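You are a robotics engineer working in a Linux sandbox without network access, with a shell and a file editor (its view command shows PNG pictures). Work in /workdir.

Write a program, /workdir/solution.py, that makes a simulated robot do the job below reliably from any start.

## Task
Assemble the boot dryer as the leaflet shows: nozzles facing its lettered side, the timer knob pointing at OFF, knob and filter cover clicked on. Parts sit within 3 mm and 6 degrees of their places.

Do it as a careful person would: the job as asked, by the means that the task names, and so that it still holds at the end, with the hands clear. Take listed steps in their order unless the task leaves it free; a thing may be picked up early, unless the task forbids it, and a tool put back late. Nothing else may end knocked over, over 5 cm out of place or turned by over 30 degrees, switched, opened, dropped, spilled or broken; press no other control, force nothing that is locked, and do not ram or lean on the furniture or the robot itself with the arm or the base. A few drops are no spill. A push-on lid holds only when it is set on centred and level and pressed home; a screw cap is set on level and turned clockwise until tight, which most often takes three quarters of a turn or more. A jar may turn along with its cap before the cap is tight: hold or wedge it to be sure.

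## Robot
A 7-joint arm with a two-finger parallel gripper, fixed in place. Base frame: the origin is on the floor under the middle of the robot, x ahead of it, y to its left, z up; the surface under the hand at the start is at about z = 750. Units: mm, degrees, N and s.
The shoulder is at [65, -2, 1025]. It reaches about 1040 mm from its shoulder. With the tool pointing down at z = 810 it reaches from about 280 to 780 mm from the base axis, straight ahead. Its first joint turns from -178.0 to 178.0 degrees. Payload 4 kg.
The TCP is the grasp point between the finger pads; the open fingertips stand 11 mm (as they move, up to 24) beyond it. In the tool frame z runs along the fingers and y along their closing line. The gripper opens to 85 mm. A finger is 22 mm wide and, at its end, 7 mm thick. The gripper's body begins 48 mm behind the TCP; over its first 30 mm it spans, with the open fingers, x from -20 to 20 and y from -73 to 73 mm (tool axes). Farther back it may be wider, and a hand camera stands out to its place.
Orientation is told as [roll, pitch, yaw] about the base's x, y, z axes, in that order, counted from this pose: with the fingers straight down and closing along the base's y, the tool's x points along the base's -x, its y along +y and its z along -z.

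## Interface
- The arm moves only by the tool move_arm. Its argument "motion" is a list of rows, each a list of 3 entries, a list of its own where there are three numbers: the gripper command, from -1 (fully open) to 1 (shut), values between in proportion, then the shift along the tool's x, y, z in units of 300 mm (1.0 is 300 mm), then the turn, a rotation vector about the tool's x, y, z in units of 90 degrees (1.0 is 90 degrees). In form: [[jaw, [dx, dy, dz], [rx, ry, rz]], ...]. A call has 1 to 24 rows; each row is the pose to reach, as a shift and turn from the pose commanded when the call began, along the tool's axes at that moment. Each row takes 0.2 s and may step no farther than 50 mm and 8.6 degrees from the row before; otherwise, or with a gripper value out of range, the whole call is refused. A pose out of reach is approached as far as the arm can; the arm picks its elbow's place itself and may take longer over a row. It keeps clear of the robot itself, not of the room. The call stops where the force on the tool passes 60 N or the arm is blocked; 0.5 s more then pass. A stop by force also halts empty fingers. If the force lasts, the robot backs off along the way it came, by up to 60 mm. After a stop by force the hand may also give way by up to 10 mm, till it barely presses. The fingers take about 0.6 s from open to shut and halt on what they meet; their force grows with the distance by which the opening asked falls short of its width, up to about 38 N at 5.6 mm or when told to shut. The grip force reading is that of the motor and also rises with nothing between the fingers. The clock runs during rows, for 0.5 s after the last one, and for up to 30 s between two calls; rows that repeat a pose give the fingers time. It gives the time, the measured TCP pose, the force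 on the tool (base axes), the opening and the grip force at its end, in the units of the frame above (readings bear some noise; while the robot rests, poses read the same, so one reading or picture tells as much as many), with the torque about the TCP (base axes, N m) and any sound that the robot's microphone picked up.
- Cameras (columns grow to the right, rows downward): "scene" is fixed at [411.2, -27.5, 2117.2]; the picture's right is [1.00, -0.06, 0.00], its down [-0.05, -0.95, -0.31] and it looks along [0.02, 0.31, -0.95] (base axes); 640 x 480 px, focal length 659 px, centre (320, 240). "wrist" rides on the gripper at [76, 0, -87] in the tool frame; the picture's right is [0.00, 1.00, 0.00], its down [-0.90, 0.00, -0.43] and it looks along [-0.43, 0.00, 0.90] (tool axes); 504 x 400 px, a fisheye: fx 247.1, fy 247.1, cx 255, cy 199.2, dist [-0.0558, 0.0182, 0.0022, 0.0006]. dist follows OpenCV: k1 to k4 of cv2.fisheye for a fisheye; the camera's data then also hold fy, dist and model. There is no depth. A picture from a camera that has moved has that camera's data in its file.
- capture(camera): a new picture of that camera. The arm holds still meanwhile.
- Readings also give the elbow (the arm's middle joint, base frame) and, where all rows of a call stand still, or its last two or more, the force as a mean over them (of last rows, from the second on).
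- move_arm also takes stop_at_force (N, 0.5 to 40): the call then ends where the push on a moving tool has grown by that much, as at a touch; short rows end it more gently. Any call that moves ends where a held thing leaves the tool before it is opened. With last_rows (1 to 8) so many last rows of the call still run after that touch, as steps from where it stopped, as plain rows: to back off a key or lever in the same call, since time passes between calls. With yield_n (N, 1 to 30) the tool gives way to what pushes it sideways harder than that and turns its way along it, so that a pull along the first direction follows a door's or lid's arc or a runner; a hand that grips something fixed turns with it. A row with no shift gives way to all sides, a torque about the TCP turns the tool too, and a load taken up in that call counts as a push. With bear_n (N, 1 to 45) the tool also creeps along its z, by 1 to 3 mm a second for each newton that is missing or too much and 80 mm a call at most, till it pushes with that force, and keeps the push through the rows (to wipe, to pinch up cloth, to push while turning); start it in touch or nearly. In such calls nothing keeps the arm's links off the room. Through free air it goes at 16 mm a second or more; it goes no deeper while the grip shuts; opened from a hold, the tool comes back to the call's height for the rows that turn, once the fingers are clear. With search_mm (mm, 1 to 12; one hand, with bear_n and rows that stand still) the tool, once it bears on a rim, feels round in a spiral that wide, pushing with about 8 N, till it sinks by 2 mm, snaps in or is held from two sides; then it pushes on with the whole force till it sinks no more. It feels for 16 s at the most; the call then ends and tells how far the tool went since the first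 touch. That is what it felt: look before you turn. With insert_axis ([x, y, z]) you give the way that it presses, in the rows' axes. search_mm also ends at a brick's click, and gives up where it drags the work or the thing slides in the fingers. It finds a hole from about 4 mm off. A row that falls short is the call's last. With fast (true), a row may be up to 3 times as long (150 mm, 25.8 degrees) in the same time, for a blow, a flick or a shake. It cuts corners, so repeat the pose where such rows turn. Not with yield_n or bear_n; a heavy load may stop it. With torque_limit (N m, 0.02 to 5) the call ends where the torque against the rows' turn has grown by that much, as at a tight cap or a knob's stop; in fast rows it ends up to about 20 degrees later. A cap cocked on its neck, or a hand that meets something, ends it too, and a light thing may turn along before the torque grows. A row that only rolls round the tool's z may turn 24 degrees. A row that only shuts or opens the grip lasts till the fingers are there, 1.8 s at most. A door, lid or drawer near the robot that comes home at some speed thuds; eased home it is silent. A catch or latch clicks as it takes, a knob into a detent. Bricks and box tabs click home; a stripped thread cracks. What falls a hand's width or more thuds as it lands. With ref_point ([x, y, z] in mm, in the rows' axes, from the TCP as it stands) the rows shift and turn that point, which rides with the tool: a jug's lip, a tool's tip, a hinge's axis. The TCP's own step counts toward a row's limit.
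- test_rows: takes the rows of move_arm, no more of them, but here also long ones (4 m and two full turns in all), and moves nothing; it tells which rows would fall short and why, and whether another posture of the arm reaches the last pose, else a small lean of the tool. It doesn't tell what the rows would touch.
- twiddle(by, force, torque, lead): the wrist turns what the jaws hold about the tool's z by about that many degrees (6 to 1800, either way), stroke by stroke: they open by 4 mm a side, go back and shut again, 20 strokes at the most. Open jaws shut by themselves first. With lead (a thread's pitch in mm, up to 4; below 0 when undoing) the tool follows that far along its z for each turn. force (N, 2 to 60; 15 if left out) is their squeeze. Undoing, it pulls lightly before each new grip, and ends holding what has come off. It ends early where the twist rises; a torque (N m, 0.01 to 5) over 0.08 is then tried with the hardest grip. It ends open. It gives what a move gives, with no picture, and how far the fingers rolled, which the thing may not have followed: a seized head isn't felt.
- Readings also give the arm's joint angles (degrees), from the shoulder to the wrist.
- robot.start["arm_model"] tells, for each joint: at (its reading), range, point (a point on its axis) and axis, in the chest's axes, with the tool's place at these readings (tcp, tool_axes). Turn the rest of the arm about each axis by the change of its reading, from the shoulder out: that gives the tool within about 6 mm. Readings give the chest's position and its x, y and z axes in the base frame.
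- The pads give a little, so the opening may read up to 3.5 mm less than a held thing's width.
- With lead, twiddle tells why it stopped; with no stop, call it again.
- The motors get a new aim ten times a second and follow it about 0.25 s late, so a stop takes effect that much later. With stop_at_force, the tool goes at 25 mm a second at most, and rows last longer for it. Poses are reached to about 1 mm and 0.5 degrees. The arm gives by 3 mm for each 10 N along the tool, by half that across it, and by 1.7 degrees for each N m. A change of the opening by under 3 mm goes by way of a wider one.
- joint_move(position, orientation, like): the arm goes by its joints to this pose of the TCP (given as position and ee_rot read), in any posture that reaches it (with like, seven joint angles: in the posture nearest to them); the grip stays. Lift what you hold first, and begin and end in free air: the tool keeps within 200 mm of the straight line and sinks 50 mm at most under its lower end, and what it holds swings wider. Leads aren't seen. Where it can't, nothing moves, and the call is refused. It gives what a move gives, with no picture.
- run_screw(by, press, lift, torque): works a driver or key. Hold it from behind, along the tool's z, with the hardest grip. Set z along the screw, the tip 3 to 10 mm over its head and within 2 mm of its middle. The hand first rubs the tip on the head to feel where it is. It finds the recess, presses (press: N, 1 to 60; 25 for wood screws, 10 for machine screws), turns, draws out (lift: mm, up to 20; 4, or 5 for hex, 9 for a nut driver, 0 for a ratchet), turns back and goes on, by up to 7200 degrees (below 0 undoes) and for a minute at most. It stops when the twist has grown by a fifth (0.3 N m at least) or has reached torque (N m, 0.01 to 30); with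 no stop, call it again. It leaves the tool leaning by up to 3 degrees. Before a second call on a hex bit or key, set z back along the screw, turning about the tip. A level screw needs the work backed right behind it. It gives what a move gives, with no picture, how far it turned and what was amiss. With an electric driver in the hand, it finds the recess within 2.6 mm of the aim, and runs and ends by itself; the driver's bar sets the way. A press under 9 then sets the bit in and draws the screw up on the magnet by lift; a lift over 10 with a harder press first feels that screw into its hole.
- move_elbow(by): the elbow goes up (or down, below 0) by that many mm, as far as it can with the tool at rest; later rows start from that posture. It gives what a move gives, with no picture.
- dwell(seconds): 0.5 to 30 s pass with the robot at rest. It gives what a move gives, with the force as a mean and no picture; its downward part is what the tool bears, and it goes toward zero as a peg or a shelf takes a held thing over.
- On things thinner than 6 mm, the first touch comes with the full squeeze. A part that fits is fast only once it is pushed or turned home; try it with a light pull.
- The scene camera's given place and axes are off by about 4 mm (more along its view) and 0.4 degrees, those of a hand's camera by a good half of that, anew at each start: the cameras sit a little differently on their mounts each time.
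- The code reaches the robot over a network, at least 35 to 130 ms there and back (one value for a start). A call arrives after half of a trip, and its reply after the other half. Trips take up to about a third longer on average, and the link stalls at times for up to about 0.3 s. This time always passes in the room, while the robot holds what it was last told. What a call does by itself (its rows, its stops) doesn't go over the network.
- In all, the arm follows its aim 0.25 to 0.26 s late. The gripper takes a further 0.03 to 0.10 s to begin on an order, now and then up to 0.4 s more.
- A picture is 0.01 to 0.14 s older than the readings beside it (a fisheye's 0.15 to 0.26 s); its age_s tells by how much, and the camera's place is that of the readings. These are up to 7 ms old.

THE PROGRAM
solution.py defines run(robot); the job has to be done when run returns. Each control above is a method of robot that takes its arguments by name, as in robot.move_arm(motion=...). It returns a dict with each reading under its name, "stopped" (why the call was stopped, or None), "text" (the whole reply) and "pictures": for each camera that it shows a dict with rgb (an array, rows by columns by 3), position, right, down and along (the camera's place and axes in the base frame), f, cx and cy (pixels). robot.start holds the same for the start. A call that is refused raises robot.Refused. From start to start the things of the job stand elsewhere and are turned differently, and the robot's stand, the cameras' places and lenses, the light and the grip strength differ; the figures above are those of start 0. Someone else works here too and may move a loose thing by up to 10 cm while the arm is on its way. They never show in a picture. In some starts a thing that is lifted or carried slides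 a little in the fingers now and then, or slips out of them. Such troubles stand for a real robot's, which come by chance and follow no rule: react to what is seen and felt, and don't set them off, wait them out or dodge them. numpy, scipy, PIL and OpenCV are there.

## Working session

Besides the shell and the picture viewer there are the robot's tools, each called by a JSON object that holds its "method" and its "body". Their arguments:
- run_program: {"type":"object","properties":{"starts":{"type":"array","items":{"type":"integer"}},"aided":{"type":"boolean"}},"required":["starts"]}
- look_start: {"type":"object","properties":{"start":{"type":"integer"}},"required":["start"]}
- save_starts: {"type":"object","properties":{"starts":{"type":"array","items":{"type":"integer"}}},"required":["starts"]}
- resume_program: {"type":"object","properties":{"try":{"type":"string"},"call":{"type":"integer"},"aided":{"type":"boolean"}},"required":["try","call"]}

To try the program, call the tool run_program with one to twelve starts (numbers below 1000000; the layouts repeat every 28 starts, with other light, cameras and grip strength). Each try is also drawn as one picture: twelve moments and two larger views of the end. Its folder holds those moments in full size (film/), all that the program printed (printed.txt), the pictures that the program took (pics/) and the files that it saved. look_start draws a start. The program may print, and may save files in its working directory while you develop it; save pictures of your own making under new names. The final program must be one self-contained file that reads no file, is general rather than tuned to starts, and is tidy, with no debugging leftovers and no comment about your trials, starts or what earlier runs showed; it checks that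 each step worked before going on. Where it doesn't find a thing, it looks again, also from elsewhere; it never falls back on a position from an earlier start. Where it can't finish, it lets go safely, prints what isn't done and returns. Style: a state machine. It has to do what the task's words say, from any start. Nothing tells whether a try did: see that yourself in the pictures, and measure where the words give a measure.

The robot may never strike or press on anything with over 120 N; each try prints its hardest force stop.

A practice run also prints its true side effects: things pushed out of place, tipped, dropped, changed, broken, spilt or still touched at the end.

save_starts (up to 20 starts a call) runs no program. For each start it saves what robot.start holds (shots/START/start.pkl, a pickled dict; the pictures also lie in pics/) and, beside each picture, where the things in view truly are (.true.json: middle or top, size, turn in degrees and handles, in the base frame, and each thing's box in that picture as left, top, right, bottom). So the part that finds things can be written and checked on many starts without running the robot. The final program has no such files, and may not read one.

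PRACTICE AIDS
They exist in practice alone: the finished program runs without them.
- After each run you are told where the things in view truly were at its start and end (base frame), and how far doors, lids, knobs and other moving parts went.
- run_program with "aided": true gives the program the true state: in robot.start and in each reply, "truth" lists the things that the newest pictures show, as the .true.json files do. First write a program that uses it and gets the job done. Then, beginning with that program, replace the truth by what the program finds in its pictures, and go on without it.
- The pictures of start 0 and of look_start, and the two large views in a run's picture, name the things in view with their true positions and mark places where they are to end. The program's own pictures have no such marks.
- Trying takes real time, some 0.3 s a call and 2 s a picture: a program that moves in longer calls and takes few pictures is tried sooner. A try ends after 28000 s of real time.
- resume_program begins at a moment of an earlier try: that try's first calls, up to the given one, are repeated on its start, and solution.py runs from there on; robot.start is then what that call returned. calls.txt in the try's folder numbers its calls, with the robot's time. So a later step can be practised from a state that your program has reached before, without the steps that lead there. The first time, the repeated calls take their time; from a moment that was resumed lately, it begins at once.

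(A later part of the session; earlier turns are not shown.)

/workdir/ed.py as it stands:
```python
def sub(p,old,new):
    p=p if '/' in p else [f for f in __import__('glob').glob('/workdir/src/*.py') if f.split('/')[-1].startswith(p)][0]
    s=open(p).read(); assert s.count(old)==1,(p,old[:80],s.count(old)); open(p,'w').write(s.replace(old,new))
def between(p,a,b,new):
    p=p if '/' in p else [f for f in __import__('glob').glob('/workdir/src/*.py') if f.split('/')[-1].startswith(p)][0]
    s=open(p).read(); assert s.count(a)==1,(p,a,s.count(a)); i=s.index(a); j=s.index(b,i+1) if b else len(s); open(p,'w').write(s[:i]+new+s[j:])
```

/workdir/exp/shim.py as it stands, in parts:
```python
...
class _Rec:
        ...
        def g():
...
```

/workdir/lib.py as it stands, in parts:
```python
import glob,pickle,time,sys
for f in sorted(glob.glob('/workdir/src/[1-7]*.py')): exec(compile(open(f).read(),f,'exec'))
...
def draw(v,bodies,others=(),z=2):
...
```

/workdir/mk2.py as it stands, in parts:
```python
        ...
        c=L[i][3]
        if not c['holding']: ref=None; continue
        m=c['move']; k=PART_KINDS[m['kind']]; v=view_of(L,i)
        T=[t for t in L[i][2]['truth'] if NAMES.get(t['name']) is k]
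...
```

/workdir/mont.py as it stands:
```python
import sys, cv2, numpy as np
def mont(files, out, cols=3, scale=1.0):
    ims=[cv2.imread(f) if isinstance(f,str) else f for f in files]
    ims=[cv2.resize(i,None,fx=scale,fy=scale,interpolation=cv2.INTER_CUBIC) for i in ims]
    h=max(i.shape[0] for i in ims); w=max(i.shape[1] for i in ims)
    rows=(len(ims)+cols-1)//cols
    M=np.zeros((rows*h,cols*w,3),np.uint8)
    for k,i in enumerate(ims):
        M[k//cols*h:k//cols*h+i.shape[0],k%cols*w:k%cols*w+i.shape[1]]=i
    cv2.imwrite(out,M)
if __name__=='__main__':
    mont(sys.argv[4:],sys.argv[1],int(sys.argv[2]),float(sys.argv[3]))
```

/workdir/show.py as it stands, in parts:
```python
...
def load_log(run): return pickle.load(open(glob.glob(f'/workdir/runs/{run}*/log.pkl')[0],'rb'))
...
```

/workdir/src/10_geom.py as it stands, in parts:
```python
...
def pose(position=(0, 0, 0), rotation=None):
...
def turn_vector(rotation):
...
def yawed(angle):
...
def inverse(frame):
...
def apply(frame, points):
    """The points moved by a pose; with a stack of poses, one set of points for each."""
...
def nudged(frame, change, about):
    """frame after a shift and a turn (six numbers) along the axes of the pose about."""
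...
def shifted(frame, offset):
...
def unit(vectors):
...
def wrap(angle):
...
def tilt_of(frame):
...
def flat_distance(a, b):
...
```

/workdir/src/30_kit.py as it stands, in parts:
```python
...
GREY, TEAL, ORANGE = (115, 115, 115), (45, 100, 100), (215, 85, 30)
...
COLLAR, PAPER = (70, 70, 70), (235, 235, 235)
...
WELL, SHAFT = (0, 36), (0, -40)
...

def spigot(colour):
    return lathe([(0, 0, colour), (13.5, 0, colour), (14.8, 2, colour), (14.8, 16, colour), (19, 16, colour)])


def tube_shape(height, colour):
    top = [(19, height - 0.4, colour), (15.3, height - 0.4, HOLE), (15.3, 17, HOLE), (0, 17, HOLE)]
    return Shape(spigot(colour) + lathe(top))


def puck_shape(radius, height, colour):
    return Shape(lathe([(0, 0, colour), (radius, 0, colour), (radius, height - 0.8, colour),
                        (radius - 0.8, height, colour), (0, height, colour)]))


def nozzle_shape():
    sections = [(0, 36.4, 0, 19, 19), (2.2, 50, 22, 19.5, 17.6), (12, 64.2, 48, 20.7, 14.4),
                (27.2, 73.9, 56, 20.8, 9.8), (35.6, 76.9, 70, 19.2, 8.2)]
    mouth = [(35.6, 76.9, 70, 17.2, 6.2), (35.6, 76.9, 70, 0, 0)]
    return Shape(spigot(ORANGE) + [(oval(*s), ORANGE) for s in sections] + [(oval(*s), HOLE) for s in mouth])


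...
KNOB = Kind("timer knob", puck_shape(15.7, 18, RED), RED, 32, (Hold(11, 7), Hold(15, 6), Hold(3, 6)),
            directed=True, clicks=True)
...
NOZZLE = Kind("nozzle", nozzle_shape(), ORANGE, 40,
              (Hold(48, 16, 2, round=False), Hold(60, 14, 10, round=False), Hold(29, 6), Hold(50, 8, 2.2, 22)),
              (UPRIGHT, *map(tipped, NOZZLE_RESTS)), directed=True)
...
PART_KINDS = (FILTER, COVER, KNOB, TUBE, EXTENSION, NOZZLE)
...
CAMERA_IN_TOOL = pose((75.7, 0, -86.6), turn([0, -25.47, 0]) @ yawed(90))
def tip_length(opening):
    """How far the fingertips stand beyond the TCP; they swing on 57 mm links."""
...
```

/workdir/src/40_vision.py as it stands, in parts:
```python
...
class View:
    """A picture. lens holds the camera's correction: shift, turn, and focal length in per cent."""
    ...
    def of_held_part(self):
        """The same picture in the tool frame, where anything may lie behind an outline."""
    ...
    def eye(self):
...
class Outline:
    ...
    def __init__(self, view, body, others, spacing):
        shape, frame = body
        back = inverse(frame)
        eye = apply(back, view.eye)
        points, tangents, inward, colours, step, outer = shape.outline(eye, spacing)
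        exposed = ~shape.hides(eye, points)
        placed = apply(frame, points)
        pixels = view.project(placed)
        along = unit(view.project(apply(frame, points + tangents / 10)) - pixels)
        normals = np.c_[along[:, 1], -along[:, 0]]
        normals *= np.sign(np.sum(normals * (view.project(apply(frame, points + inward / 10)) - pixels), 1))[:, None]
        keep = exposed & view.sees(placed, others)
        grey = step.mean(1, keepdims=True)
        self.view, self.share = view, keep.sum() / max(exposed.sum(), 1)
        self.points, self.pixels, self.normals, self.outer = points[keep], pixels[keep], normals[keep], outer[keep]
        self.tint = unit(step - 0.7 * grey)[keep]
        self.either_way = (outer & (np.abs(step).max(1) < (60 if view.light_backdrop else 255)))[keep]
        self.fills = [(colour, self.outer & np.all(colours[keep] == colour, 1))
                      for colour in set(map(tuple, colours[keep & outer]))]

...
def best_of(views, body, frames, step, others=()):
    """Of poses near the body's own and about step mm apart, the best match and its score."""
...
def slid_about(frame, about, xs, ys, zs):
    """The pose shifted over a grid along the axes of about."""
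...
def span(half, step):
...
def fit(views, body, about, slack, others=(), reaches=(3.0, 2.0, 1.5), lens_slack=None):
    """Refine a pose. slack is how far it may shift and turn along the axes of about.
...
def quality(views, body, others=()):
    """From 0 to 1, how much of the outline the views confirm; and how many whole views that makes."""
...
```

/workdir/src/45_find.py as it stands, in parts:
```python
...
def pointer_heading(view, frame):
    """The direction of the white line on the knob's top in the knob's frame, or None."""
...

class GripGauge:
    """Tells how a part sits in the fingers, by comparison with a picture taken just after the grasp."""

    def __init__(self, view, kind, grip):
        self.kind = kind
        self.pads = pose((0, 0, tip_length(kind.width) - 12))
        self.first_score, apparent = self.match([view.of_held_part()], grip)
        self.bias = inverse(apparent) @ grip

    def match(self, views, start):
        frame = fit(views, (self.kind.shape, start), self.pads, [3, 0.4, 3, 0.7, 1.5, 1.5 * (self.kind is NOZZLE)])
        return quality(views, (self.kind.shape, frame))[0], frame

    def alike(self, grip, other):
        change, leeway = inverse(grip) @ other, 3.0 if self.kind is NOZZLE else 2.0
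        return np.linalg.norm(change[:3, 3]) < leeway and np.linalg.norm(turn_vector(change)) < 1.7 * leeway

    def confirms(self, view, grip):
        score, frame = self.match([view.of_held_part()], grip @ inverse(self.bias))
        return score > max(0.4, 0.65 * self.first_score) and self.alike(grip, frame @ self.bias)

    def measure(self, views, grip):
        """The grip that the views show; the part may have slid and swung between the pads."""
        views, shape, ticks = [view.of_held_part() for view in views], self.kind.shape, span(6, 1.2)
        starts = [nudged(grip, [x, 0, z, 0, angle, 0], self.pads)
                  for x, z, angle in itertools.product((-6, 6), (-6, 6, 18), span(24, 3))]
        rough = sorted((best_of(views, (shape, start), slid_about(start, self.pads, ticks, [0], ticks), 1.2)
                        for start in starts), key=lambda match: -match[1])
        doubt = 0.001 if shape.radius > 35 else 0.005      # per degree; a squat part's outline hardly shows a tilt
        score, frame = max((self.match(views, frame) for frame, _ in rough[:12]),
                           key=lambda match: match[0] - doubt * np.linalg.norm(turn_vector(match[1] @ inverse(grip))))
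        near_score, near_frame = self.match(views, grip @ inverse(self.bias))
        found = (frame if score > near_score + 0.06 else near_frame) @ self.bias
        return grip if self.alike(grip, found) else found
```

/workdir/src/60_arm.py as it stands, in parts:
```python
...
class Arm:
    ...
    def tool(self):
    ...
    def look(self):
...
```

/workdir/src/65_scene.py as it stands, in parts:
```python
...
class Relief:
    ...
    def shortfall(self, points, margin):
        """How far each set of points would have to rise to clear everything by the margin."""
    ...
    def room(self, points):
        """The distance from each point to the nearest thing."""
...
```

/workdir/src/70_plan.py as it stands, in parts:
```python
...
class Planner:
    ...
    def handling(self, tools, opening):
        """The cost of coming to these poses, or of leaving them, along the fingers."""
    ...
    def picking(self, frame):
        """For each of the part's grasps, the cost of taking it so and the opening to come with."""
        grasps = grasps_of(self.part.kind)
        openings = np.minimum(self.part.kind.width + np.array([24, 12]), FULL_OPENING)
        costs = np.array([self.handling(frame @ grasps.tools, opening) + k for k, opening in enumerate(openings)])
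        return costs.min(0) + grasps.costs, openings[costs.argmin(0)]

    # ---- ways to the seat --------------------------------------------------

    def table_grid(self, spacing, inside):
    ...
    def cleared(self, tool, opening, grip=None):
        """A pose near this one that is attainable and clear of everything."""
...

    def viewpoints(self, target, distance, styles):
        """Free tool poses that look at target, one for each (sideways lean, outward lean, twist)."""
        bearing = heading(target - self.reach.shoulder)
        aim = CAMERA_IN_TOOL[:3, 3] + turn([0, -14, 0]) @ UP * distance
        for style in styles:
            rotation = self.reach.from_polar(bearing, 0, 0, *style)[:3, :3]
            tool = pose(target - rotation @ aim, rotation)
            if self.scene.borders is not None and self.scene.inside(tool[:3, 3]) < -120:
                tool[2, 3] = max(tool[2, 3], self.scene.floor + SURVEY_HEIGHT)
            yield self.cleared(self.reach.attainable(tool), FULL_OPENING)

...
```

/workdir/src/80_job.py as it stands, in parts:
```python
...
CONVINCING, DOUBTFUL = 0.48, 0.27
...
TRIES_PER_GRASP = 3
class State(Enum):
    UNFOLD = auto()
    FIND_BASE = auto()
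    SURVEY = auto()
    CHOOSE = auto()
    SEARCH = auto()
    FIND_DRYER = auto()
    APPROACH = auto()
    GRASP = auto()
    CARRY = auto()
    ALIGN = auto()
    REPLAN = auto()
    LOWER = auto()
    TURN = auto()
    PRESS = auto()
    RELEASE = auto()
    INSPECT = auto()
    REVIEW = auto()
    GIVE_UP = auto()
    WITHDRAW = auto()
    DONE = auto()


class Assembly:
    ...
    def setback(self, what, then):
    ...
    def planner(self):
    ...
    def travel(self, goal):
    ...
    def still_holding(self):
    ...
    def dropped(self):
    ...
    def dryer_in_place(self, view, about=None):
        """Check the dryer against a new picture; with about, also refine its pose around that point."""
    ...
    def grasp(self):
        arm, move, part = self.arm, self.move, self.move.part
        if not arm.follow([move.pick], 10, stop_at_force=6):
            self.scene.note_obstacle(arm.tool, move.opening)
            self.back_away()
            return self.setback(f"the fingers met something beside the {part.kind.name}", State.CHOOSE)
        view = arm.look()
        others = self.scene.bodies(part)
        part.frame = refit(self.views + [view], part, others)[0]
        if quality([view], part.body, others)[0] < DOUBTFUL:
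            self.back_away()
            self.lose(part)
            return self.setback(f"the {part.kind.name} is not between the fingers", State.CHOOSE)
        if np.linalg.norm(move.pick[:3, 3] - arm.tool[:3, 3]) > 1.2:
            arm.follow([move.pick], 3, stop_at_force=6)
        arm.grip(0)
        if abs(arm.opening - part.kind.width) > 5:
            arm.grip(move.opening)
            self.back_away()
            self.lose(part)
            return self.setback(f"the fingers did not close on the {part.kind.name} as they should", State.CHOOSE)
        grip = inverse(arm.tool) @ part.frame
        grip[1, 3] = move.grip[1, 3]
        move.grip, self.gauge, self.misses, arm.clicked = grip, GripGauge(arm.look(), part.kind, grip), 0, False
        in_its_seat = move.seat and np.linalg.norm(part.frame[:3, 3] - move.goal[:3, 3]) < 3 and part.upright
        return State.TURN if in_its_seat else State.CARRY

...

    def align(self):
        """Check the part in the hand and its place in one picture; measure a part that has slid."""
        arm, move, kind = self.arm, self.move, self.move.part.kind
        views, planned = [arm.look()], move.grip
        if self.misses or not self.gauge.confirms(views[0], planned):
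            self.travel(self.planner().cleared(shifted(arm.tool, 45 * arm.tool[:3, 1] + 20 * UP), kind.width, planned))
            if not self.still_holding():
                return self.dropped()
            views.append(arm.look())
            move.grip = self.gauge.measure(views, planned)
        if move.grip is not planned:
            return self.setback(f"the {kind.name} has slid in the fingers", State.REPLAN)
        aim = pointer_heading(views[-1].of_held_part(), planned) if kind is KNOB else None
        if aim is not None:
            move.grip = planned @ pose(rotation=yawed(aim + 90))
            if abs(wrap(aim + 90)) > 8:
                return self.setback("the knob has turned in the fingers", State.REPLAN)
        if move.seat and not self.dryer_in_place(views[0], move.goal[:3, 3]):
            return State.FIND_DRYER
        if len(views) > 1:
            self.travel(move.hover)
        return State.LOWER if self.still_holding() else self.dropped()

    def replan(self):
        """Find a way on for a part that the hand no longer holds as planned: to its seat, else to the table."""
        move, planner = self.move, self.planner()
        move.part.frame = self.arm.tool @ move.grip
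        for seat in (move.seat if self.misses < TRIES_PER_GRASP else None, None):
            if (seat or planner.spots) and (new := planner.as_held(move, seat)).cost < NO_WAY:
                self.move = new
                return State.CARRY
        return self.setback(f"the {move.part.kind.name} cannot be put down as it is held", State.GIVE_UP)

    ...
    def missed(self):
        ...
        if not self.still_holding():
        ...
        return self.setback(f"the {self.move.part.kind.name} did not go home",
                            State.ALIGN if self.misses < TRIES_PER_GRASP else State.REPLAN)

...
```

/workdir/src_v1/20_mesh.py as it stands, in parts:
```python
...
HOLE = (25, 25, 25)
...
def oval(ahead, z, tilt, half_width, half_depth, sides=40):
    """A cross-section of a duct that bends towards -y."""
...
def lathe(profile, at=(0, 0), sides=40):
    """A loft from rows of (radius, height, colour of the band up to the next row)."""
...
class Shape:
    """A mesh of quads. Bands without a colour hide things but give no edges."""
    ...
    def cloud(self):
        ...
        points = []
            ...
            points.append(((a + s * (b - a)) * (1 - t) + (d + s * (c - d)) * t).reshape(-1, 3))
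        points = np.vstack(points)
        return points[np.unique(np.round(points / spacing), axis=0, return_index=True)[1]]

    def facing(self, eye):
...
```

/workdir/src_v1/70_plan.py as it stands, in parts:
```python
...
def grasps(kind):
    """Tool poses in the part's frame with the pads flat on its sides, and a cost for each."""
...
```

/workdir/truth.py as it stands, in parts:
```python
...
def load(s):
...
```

View /workdir/v/a.png

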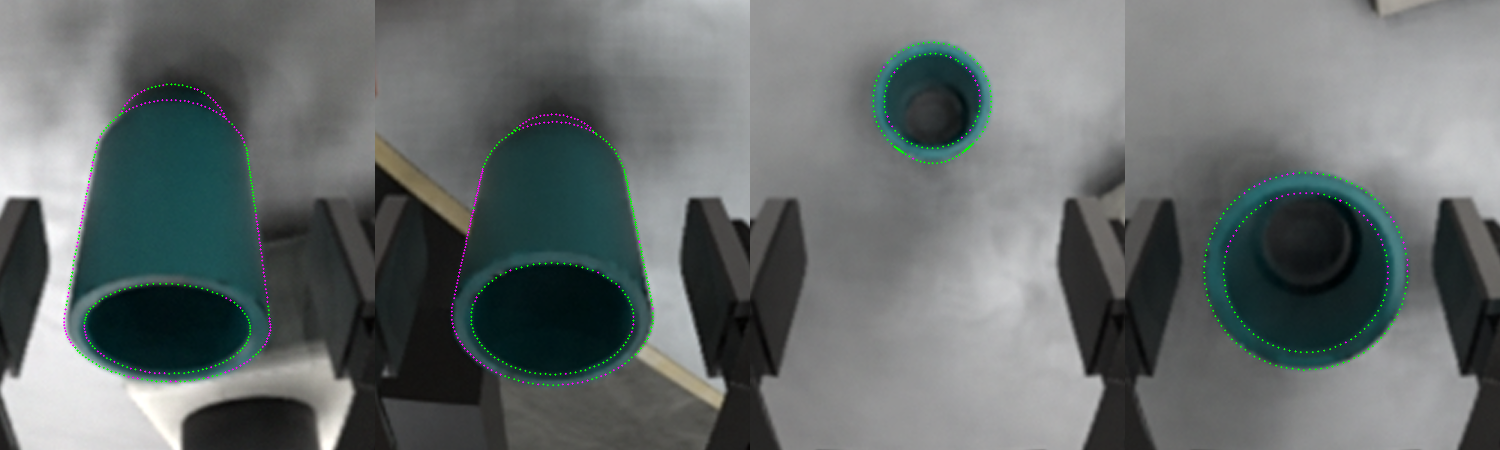

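```bash
cd /workdir && python - <<'EOF'
from ed import *
between('30','def spigot','def puck_shape','''def spigot(colour):
    return lathe([(12.8, 17, HOLE), (12.8, 0, colour), (13.5, 0, colour), (14.8, 2, colour), (14.8, 16, colour),
                  (19, 16, colour)])


def tube_shape(height, colour):
    top = [(19, height - 0.4, colour), (15.3, height - 0.4, HOLE), (15.3, 17, HOLE), (12.8, 17, HOLE)]
    return Shape(spigot(colour) + lathe(top))


''')
sub('30','''    return Shape(spigot(ORANGE) + [(oval(*s), ORANGE) for s in sections] + [(oval(*s), HOLE) for s in mouth])''',
'''    return Shape(lathe([(0, 17, HOLE)]) + spigot(ORANGE) + [(oval(*s), ORANGE) for s in sections]
                 + [(oval(*s), HOLE) for s in mouth])''')
sub('40','''                      for colour in set(map(tuple, colours[keep & outer]))]''','''                      for colour in set(map(tuple, colours[keep & outer])) - {HOLE}]''')
sub('20','''        points = np.vstack(points)
''','''        points = np.vstack(points)
        points = points[np.argsort(-points[:, 2])]
''')
between('45','    def confirms','\n\n\n','''    def confirms(self, view, grip):
        score = quality([view.of_held_part()], (self.kind.shape, grip @ inverse(self.bias)))[0]
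        return score > 0.7 * self.first_score

    def measure(self, views, grip):
        """The grip that the views show; the part may have slid and swung between the pads."""
        views, shape, ticks = [view.of_held_part() for view in views], self.kind.shape, span(6, 1.2)
        starts = [nudged(grip, [x, 0, z, 0, angle, 0], self.pads)
                  for x, z, angle in itertools.product((-6, 6), (-6, 6, 18), span(24, 3))]
        rough = sorted((best_of(views, (shape, start), slid_about(start, self.pads, ticks, [0], ticks), 1.2)
                        for start in starts), key=lambda match: -match[1])
        doubt = 0.002 if shape.radius > 35 else 0.008      # per degree; a squat part's outline hardly shows a tilt
        unmoved = grip @ inverse(self.bias)
        matches = [self.match(views, frame) for frame in (unmoved, *(frame for frame, _ in rough[:12]))]
        merit, frame = max(((score - doubt * np.linalg.norm(turn_vector(frame @ inverse(unmoved))), frame)
                            for score, frame in matches), key=lambda match: match[0])
        slid = merit > 1.35 * quality(views, (shape, unmoved))[0] and not self.alike(unmoved, frame)
        return frame @ self.bias if slid else grip''')
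sub('45','''        self.bias = inverse(apparent) @ grip
''','''        self.bias = inverse(apparent) @ grip
        if self.first_score < 0.35:
            self.first_score, self.bias = 0.6, np.eye(4)
''')
EOF
python mk2.py d3.pkl $(ls runs | grep -E '^018') && cat > t19.py <<'EOF'
# GripGauge on logged pictures: false alarms / missed slides; 'slid' falsifies the prior
from show import *
np.set_printoptions(suppress=True,linewidth=200,precision=1)
rng=np.random.default_rng(0); st={}
for name in sys.argv[1].split(','):
  for n,d in enumerate(pickle.load(open(name,'rb'))):
    if not d['later'] or str(d['kind']) not in sys.argv[2]: continue
    k=PART_KINDS[d['kind']]; v0=View(d['pic'],d['lens'],d['width']); g=d['grip']; G=GripGauge(v0,k,g)
    S=[s for s in d['later'][:2] if np.array_equal(s['grip'],g) and s['i']-d['later'][0]['i']<5] or d['later'][:1]; V=[View(s['pic'],s['lens'],s['width']) for s in S]
    cen=(0,-9.5,41.5) if k is NOZZLE else k.shape.centre
    off=v0.tool@g; db=d['truth']['centre']-apply(off,cen); tr=apply(inverse(V[0].tool),S[0]['truth']['centre']-db)-apply(g,cen); tt=S[0]['truth']['tilt']-tilt_of(V[0].tool@g)
    prior=g
    if 'slid' in sys.argv:
        if n%3 or np.linalg.norm(tr)>2.5: continue
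        prior=nudged(g,np.array([rng.uniform(-7,7),0,rng.uniform(-15,5),0,rng.uniform(-15,15)*(rng.random()<.5),0])*(1 if d['kind']>2 else .5),G.pads)
    ok=G.confirms(V[0],prior); e=prior if ok else G.measure(V,prior); c=st.setdefault(k.name,[0,0,0]); c[0]+=1; c[1]+=not ok; c[2]+=e is not prior
    est=apply(e,cen)-apply(g,cen); ang=turn_vector(e@inverse(g))
    if ('slid' in sys.argv and (np.linalg.norm(e[:3,3]-g[:3,3])>3.5 or abs(ang[1])>5)) or 'slid' not in sys.argv and (e is not g or np.linalg.norm(tr)>3 or abs(tt)>2.5): print(name,n,d['run'][4:],d['i'],k.name,'first %.2f'%G.first_score,ok,len(V),'true',tr,'%.0f'%tt,'est',est,ang,flush=True)
print(st)
EOF
export OMP_NUM_THREADS=1; (timeout 550 python t19.py d2.pkl,d3.pkl 0123 > o1 &  timeout 550 python t19.py d2.pkl,d3.pkl 45 > o2; wait); cat o1 o2; python t18.py
```

```text
140
d2.pkl 28 start4 105 timer knob first 0.58 True 1 true [3.3 2.8 0. ] -0 est [0. 0. 0.] [0. 0. 0.]
d2.pkl 81 start0 81 filter cover first 0.61 False 1 true [-0.1 -0.1 -4.5] 1 est [-0.7 -0.  -4.7] [-0.9 -2.6  0. ]
d2.pkl 85 start0 207 air tube first 0.74 False 1 true [-0.1 -0.3  8. ] -0 est [-0.7 -0.   7.6] [-0.  -0.7 -0. ]
d2.pkl 162 start16 137 air tube first 0.67 False 1 true [ 0.7 -0.8 17.2] 1 est [ 0.5 -0.3 16.8] [ 0.5  0.1 -0. ]
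d2.pkl 189 start18 152 air tube first 0.74 False 1 true [-1.   0.4  8.5] -0 est [-0.6 -0.1  8.7] [ 0.2 -0.4 -0. ]
d2.pkl 202 start8 84 timer knob first 0.75 True 1 true [-2.2  1.7 -1.2] -0 est [0. 0. 0.] [0. 0. 0.]
{'odour filter': [24, 1, 0], 'filter cover': [18, 1, 1], 'timer knob': [17, 0, 0], 'air tube': [63, 3, 3]}
d2.pkl 167 start16 235 nozzle first 0.61 False 1 true [-8.8  3.1 10.4] 15 est [-7.2  0.7  8.7] [ -1.8 -12.5  -1.7]
d2.pkl 197 start18 336 nozzle first 0.60 False 2 true [2.5 3.3 0. ] 0 est [-2.  -0.4 10.7] [  0.2 -18.8   1.7]
d2.pkl 198 start18 356 nozzle first 0.43 True 1 true [-1.2 -3.  -1.6] 4 est [0. 0. 0.] [0. 0. 0.]
d3.pkl 11 start0 252 nozzle first 0.60 False 1 true [ 0.2 -0.4  0.5] 3 est [0. 0. 0.] [0. 0. 0.]
d3.pkl 87 start24 283 nozzle first 0.45 True 1 true [1.  0.2 0.5] 4 est [0. 0. 0.] [0. 0. 0.]
{'extension tube': [31, 0, 0], 'nozzle': [61, 4, 2]}
odour filter 14 1v [-0.38 -0.05  0.    0.98] [0.31 0.46 0.   0.01] 2v [-0.47 -0.05  0.    0.97] [0.34 0.47 0.   0.01] minq 0.94
filter cover 14 1v [-0.49 -0.23  0.    0.8 ] [0.4  0.24 0.   0.08] 2v [-0.49 -0.34  0.    0.74] [0.41 0.27 0.   0.05] minq 0.65
timer knob 14 1v [-0.23 -0.37  0.    0.9 ] [0.39 0.37 0.   0.03] 2v [-0.27 -0.48  0.    0.81] [0.36 0.36 0.   0.05] minq 0.75
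air tube 28 1v [-0.14 -0.21  0.    0.73] [0.37 0.5  0.   0.1 ] 2v [-0.07 -0.18  0.    0.73] [0.3  0.51 0.   0.09] minq 0.52
extension tube 28 1v [-0.16 -0.07  0.    0.66] [0.45 0.59 0.   0.07] 2v [-0.06 -0.14  0.    0.57] [0.4  0.77 0.   0.12] minq 0.25
nozzle 28 1v [ 0.08 -0.18 -0.06  0.87] [0.61 0.59 0.37 0.05] 2v [ 0.1  -0.23 -0.08  0.76] [0.59 0.62 0.26 0.06] minq 0.62
```

```bash
cd /workdir && python - <<'EOF'
from ed import *
sub('./mk2.py',"""        if not c['holding']: ref=None; continue
        m=c['move'];""","""        nxt=L[min([j for j in caps if j>i],default=i)][3]; first=run>='018' and not c['holding'] and nxt['holding'] and c['state']=='grasp'
        if not c['holding']: ref=None
        if not c['holding'] and not first: continue
        m=(nxt if first else c)['move'];""")
EOF
python mk2.py d3.pkl $(ls runs | grep -E '^018'); export OMP_NUM_THREADS=1; (timeout 550 python t19.py d3.pkl 0123 > o1 &  timeout 550 python t19.py d3.pkl 45 > o2; wait); cat o1 o2; cat > t16.py <<'EOF'
from show import *
ims=[]
for a in sys.argv[1:]:
    f,n=a.split(':'); d=pickle.load(open(f+'.pkl','rb'))[int(n)]; s=d['later'][0]; k=PART_KINDS[d['kind']]; g=d['grip']
    v0=View(d['pic'],d['lens'],d['width']); v=View(s['pic'],s['lens'],s['width']); G=GripGauge(v0,k,g); e=G.measure([v],g)
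    for w,f in ((v0,g),(v,g),(v,e)):
        h=w.of_held_part(); f=f@inverse(G.bias); im=draw(h,[(k.shape,f)],z=3)[360:1080,520:1020]
        cv2.putText(im,a+' %.2f'%quality([h],(k.shape,f))[0],(5,30),0,1,(0,255,255),2); ims.append(im)
mont(ims,'/workdir/v/a.png',min(6,len(ims)),.5)
EOF
```

```text
140
{'odour filter': [17, 6, 0], 'filter cover': [11, 0, 0], 'timer knob': [10, 0, 0], 'air tube': [40, 0, 0]}
d3.pkl 11 start0 248 nozzle first 0.61 False 2 true [-0.1  0.8 -1.2] 3 est [0. 0. 0.] [0. 0. 0.]
d3.pkl 69 start23 180 extension tube first 0.64 False 2 true [-2.3  0.1 -1.2] 1 est [-2.4 -0.4 -0.5] [0.3 0.2 0. ]
d3.pkl 70 start23 216 nozzle first 0.54 True 1 true [ 0.   0.2 -0.5] 3 est [0. 0. 0.] [0. 0. 0.]
d3.pkl 72 start23 252 nozzle first 0.76 False 2 true [-2.8 -1.1 -2.8] 2 est [-0.6 -0.5 -2.8] [ 1.3 -2.4  1.1]
d3.pkl 87 start24 278 nozzle first 0.76 False 2 true [1.9 0.4 0.3] 4 est [ 0.9 -0.1  0.4] [0.7 3.3 0.6]
{'extension tube': [20, 1, 1], 'nozzle': [42, 3, 2]}
```

```bash
cd /workdir && python t16.py d2:197 d3:11; export OMP_NUM_THREADS=1; (timeout 550 python t19.py d2.pkl,d3.pkl 0123 slid > o1 &  timeout 550 python t19.py d2.pkl,d3.pkl 45 slid > o2; wait); cat o1 o2
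```

```text
d2.pkl 108 start12 194 air tube first 0.65 True 2 true [ 0.1 -0.9 -0.3] -0 est [-0.8  0.   4.1] [-0. -0. -0.]
d2.pkl 171 start17 41 odour filter first 0.69 False 1 true [ 0.3 -0.  -0.4] -0 est [ 9.9 -0.1 -9. ] [ 0.  -0.2 -0. ]
d3.pkl 27 start20 39 odour filter first 0.72 False 2 true [ 0.4 -0.   0.4] -0 est [-2.6 -0.2  2.4] [-0.5  6.5 -0. ]
d3.pkl 30 start20 107 odour filter first 0.79 False 2 true [-0.4  0.1  0.4] -0 est [ 9.7  0.3 -8.6] [ 0.1 -0.3  0. ]
d3.pkl 48 start22 38 odour filter first 0.70 False 1 true [-0.5 -0.   0.2] -0 est [14.3  0.2 25.2] [-0.   0.4  0. ]
d3.pkl 114 start27 52 odour filter first 0.69 False 1 true [-0.1 -0.4  0.4] -0 est [ 1.7  0.1 -1.4] [ 0.3 -6.4 -0. ]
{'odour filter': [11, 11, 8], 'air tube': [31, 30, 30], 'filter cover': [9, 7, 6], 'timer knob': [7, 6, 6]}
d2.pkl 9 start1 227 nozzle first 0.49 False 2 true [0.7 0.4 0.4] -0 est [1.1 0.  3.8] [ 0.1 -4.7  0.4]
d2.pkl 24 start3 270 nozzle first 0.59 False 1 true [1.1 0.3 0.7] -0 est [-0.2 -0.1 -2.6] [0.4 3.8 1.2]
d3.pkl 60 start22 241 nozzle first 0.59 False 1 true [-0.3  1.5 -0. ] -0 est [ 0.2 -0.1 -2.6] [0.1 3.  0.8]
d3.pkl 87 start24 278 nozzle first 0.76 False 2 true [1.9 0.4 0.3] 4 est [1.1 0.  1.7] [0.4 5.9 0.3]
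{'nozzle': [31, 31, 31], 'extension tube': [15, 14, 13]}
```

View /workdir/v/a.png

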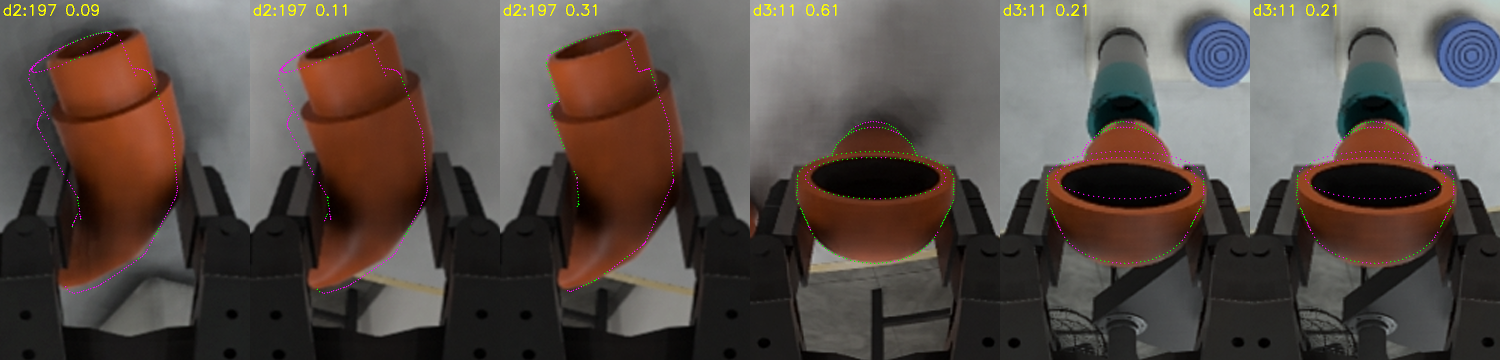

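```bash
cd /workdir && python - <<'EOF'
from ed import *
between('45','class GripGauge',None,'''class GripGauge:
    """Tells how a part sits in the fingers, by comparison with a picture taken just after the grasp."""

    def __init__(self, view, kind, grip):
        self.kind, self.pads = kind, pose((0, 0, tip_length(kind.width) - 12))
        view = view.of_held_part()
        self.first_grip, self.bias = grip, np.eye(4)
        self.first_score, apparent = self.match(view, grip)
        if self.first_score > 0.45:
            self.bias = inverse(apparent) @ grip
        else:
            score, found = self.search(view, grip)
            if score > 0.45:
                self.first_grip = found
            self.first_score = max(score, 0.5)

    def match(self, view, start):
        slack = [3, 0.7, 3, 1.5, 1.5, 1.5] if self.kind is NOZZLE else [3, 0.4, 3, 0.7, 1.5, 0]
        frame = fit([view], (self.kind.shape, start), self.pads, slack)
        return quality([view], (self.kind.shape, frame))[0], frame

    def search(self, view, grip):
        """The best match if the part may have slid and swung between the pads, and a nozzle also rocked."""
        shape, ticks = self.kind.shape, span(6, 1.2)
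        changes = [[x, 0, z, 0, angle, 0] for x, z, angle in itertools.product((-6, 6), (-6, 6, 18), span(24, 3))]
        if self.kind is NOZZLE:
            changes += [[0, 0, 0, *angles] for angles in itertools.product(span(12, 4), (-6, 0, 6), span(12, 4))]
        starts = (nudged(grip, change, self.pads) for change in changes)
        rough = sorted((best_of([view], (shape, start), slid_about(start, self.pads, ticks, [0], ticks), 1.2)
                        for start in starts), key=lambda match: -match[1])
        doubt = 0.002 if shape.radius > 35 else 0.006      # per degree; a squat part's outline hardly shows a tilt
        matches = [self.match(view, frame) for frame in (grip, *(frame for frame, _ in rough[:12]))]
        return max(((score - doubt * np.linalg.norm(turn_vector(frame @ inverse(grip))), frame)
                    for score, frame in matches), key=lambda match: match[0])

    def score(self, view, grip):
        return quality([view.of_held_part()], (self.kind.shape, grip @ inverse(self.bias)))[0]

    def confirms(self, view, grip):
        return self.score(view, grip) > 0.7 * self.first_score

    def measure(self, view, grip):
        """The part's pose in the tool frame if it has clearly moved from grip, else None."""
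        score, found = self.search(view.of_held_part(), grip @ inverse(self.bias))
        return found @ self.bias if score > 1.3 * self.score(view, grip) else None


''')
sub('70','''    def viewpoints(self''','''    def against_table(self, tool, grip):
        """A pose near this one from which the camera sees the held part with bare table behind it."""
        centre = apply(tool @ grip, self.part.kind.shape.centre)
        ray = unit(centre - apply(tool, CAMERA_IN_TOOL[:3, 3]))
        behind = centre + ray * min((centre[2] - self.scene.floor) / max(-ray[2], 0.1), 250)
        places = self.table_grid(20, 0)
        place = places[np.argmax(np.minimum(self.all.room(places), 55) - 0.15 * flat_distance(places, behind))]
        return self.cleared(shifted(tool, (place - behind) * (1, 1, 0)), self.part.kind.width, grip)

    def viewpoints(self''')
sub('70','''        costs = np.array([self.handling(frame @ grasps.tools, opening) + k for k, opening in enumerate(openings)])
        return costs.min(0) + grasps.costs, openings[costs.argmin(0)]''','''        costs = np.array([self.handling(frame @ grasps.tools, opening) + k for k, opening in enumerate(openings)])
        sight = np.linspace(CAMERA_IN_TOOL[:3, 3], (0, 0, 15), 12)[:-3]
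        blind = self.known.shortfall(apply(frame @ grasps.tools, sight), 8) > 0
        return costs.min(0) + grasps.costs + 2 * blind, openings[costs.argmin(0)]''')
between('80','    def align(self):','    def replan(self):','''    def align(self):
        """Check the part in the hand and its place in one picture."""
        move = self.move
        view = self.arm.look()
        if self.misses or not self.gauge.confirms(view, move.grip):
            return State.MEASURE
        aim = pointer_heading(view.of_held_part(), move.grip) if move.part.kind is KNOB else None
        if aim is not None:
            move.grip = move.grip @ pose(rotation=yawed(aim + 90))
            if abs(wrap(aim + 90)) > 8:
                return self.setback("the knob has turned in the fingers", State.REPLAN)
        return State.LOWER if not move.seat or self.dryer_in_place(view, move.goal[:3, 3]) else State.FIND_DRYER

    def measure(self):
        """Find out how the part sits in the fingers now."""
        move = self.move
        self.travel(self.planner().against_table(self.arm.tool, move.grip))
        if not self.still_holding():
            return self.dropped()
        grip = self.gauge.measure(self.arm.look(), move.grip)
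        if grip is not None:
            move.grip = grip
            return self.setback(f"the {move.part.kind.name} has slid in the fingers", State.REPLAN)
        self.travel(move.hover)
        return State.LOWER if self.still_holding() else self.dropped()

''')
sub('80','''    REPLAN = auto()''','''    MEASURE = auto()
    REPLAN = auto()''')
sub('80','''        if self.misses or not self.gauge.confirms(view, move.grip):''','''        if not self.gauge.confirms(view, move.grip):''')
sub('80','''State.ALIGN if self.misses < TRIES_PER_GRASP else State.REPLAN)''','''State.MEASURE if self.misses < TRIES_PER_GRASP else State.REPLAN)''')
sub('80','''        move.grip, self.gauge, self.misses, arm.clicked = grip, GripGauge(arm.look(), part.kind, grip), 0, False
''','''        self.gauge, self.misses, arm.clicked = GripGauge(arm.look(), part.kind, grip), 0, False
        move.grip = self.gauge.first_grip
        if move.grip is not grip:
            return self.setback(f"the {part.kind.name} has shifted as the fingers closed", State.REPLAN)
''')
sub('80','''        if quality([view], part.body, others)[0] < DOUBTFUL:
''','''        score, seen = quality([view], part.body, others)
        if score < DOUBTFUL and seen > 0.4:
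''')
sub('./t19.py',"e=prior if ok else G.measure(V,prior);","e=None if ok else G.measure(V[-1],prior); e=prior if e is None else e;")
sub('./t19.py',"G=GripGauge(v0,k,g)\n","G=GripGauge(v0,k,g)\n    if G.first_grip is not g: print('first',name,n,k.name,G.first_grip[:3,3]-g[:3,3],turn_vector(G.first_grip@inverse(g)),G.first_score); g=G.first_grip\n")
EOF
cat > t20.py <<'EOF'
from show import *
RIM=Shape(lathe([(25,73,COLLAR),(21,73,HOLE),(21,52,HOLE)],WELL))
for run in sorted(os.path.basename(p) for p in glob.glob('runs/01[78]*')):
    L=load_log(run); I=[i for i,e in enumerate(L) if e[0]=='capture']; i=next(i for i in I if L[i][3]['state']=='inspect' and L[i][3]['move']['seat']==0); j=[j for j in I if L[j][3]['state']=='survey'][-3:]
    b=L[i][3]['base']; q=lambda n:quality([View(L[n][2]['pictures']['wrist'],L[i][3]['lens'],L[n][3]['width'])],(RIM,b))[0]
    print('%.2f'%q(i),'|',*['%.2f'%q(n) for n in j],end='   ')
EOF
sed -i 's/^import glob,pickle,time,sys/import glob,pickle,time,sys,os/' lib.py; export OMP_NUM_THREADS=1; python t20.py; echo; (timeout 450 python t19.py d2.pkl,d3.pkl 0123 > o1 &  timeout 450 python t19.py d2.pkl,d3.pkl 45 > o2; wait); cat o1 o2
```

```text
0.26 | 0.75 0.79 0.83   0.35 | 0.96 0.95 0.93   0.32 | 0.89 0.94 0.87   0.30 | 0.97 0.93 0.92   0.36 | 0.96 0.80 0.78   0.25 | 0.96 0.96 0.96   0.13 | 0.95 0.96 0.95   0.41 | 0.95 0.95 0.96   0.16 | 0.95 0.95 0.91   0.29 | 0.85 0.88 0.84   0.24 | 0.94 0.93 0.96   0.26 | 0.84 0.94 0.77   0.26 | 0.75 0.83 0.93   0.11 | 0.95 0.93 0.94   0.27 | 0.95 0.84 0.90   0.30 | 0.54 0.57 0.47   0.12 | 0.95 0.93 0.83   0.27 | 0.90 0.81 0.80   0.31 | 0.94 0.92 0.86   0.35 | 0.89 0.94 0.87   0.22 | 0.36 0.49 0.64   0.25 | 0.81 0.70 0.80   0.15 | 0.89 0.85 0.75   0.33 | 0.88 0.96 0.96   
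d2.pkl 28 start4 105 timer knob first 0.58 True 1 true [3.3 2.8 0. ] -0 est [0. 0. 0.] [0. 0. 0.]
d2.pkl 81 start0 81 filter cover first 0.61 False 1 true [-0.1 -0.1 -4.5] 1 est [-0.8  0.  -4.5] [-0.4 -3.3  0. ]
d2.pkl 85 start0 207 air tube first 0.74 False 1 true [-0.1 -0.3  8. ] -0 est [-0.3 -0.   7.9] [-0.  0. -0.]
first d2.pkl 132 air tube [-5.2 -0.5 -0.3] [ 0.5 -3.3 -0. ] 0.5
d2.pkl 132 start14 134 air tube first 0.50 True 1 true [ 1.4 -2.3  0.2] -3 est [0. 0. 0.] [0. 0. 0.]
d2.pkl 162 start16 137 air tube first 0.67 False 1 true [ 0.7 -0.8 17.2] 1 est [ 0.4 -0.3 16.6] [ 0.5 -0.2 -0. ]
d2.pkl 189 start18 152 air tube first 0.74 False 1 true [-1.   0.4  8.5] -0 est [-0.7 -0.1  8.8] [ 0.3 -0.2  0. ]
d2.pkl 202 start8 84 timer knob first 0.75 True 1 true [-2.2  1.7 -1.2] -0 est [0. 0. 0.] [0. 0. 0.]
d3.pkl 30 start20 107 odour filter first 0.79 False 2 true [-0.4  0.1  0.4] -0 est [ 6.2  0.1 -6.8] [  0.5 -12.9  -0.1]
{'odour filter': [35, 7, 1], 'filter cover': [29, 1, 1], 'timer knob': [27, 0, 0], 'air tube': [103, 3, 3]}
d2.pkl 100 start11 304 nozzle first 0.58 False 1 true [-0.9 -0.8 -2.5] 1 est [-0.9 -0.1 -2.3] [ 0.6  1.  -0.1]
d2.pkl 167 start16 235 nozzle first 0.60 False 1 true [-8.8  3.1 10.4] 15 est [-7.   0.7  8.4] [ -2.  -12.7  -2.2]
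first d2.pkl 197 nozzle [ 2.3  7.2 -0.2] [-0.3  0.   7.3] 0.6092341205251574
first d2.pkl 198 nozzle [-1.  -4.6  0.5] [0.8 0.6 4. ] 0.7175378453725095
d3.pkl 11 start0 248 nozzle first 0.62 False 2 true [-0.1  0.8 -1.2] 3 est [ 0.3  0.8 -1.3] [-2.4  1.9  2.2]
d3.pkl 39 start20 341 extension tube first 0.50 False 1 true [-0.1  0.3 -0.3] -0 est [-0.3  0.2  1.3] [-0.2  0.6 -0. ]
d3.pkl 69 start23 180 extension tube first 0.64 False 2 true [-2.3  0.1 -1.2] 1 est [-2.7 -0.  -0.4] [-0.3 -0.2 -0. ]
d3.pkl 70 start23 216 nozzle first 0.56 False 1 true [ 0.   0.2 -0.5] 3 est [ 0.5  0.5 -0.9] [-1.8  2.8 -1.5]
d3.pkl 72 start23 252 nozzle first 0.74 False 2 true [-2.8 -1.1 -2.8] 2 est [-0.6 -0.6 -2.8] [ 1.2 -2.3  1.2]
d3.pkl 87 start24 278 nozzle first 0.77 False 2 true [1.9 0.4 0.3] 4 est [ 2.2  2.  -0.9] [-7.   7.2 -3.8]
{'extension tube': [50, 2, 2], 'nozzle': [100, 6, 6]}
```

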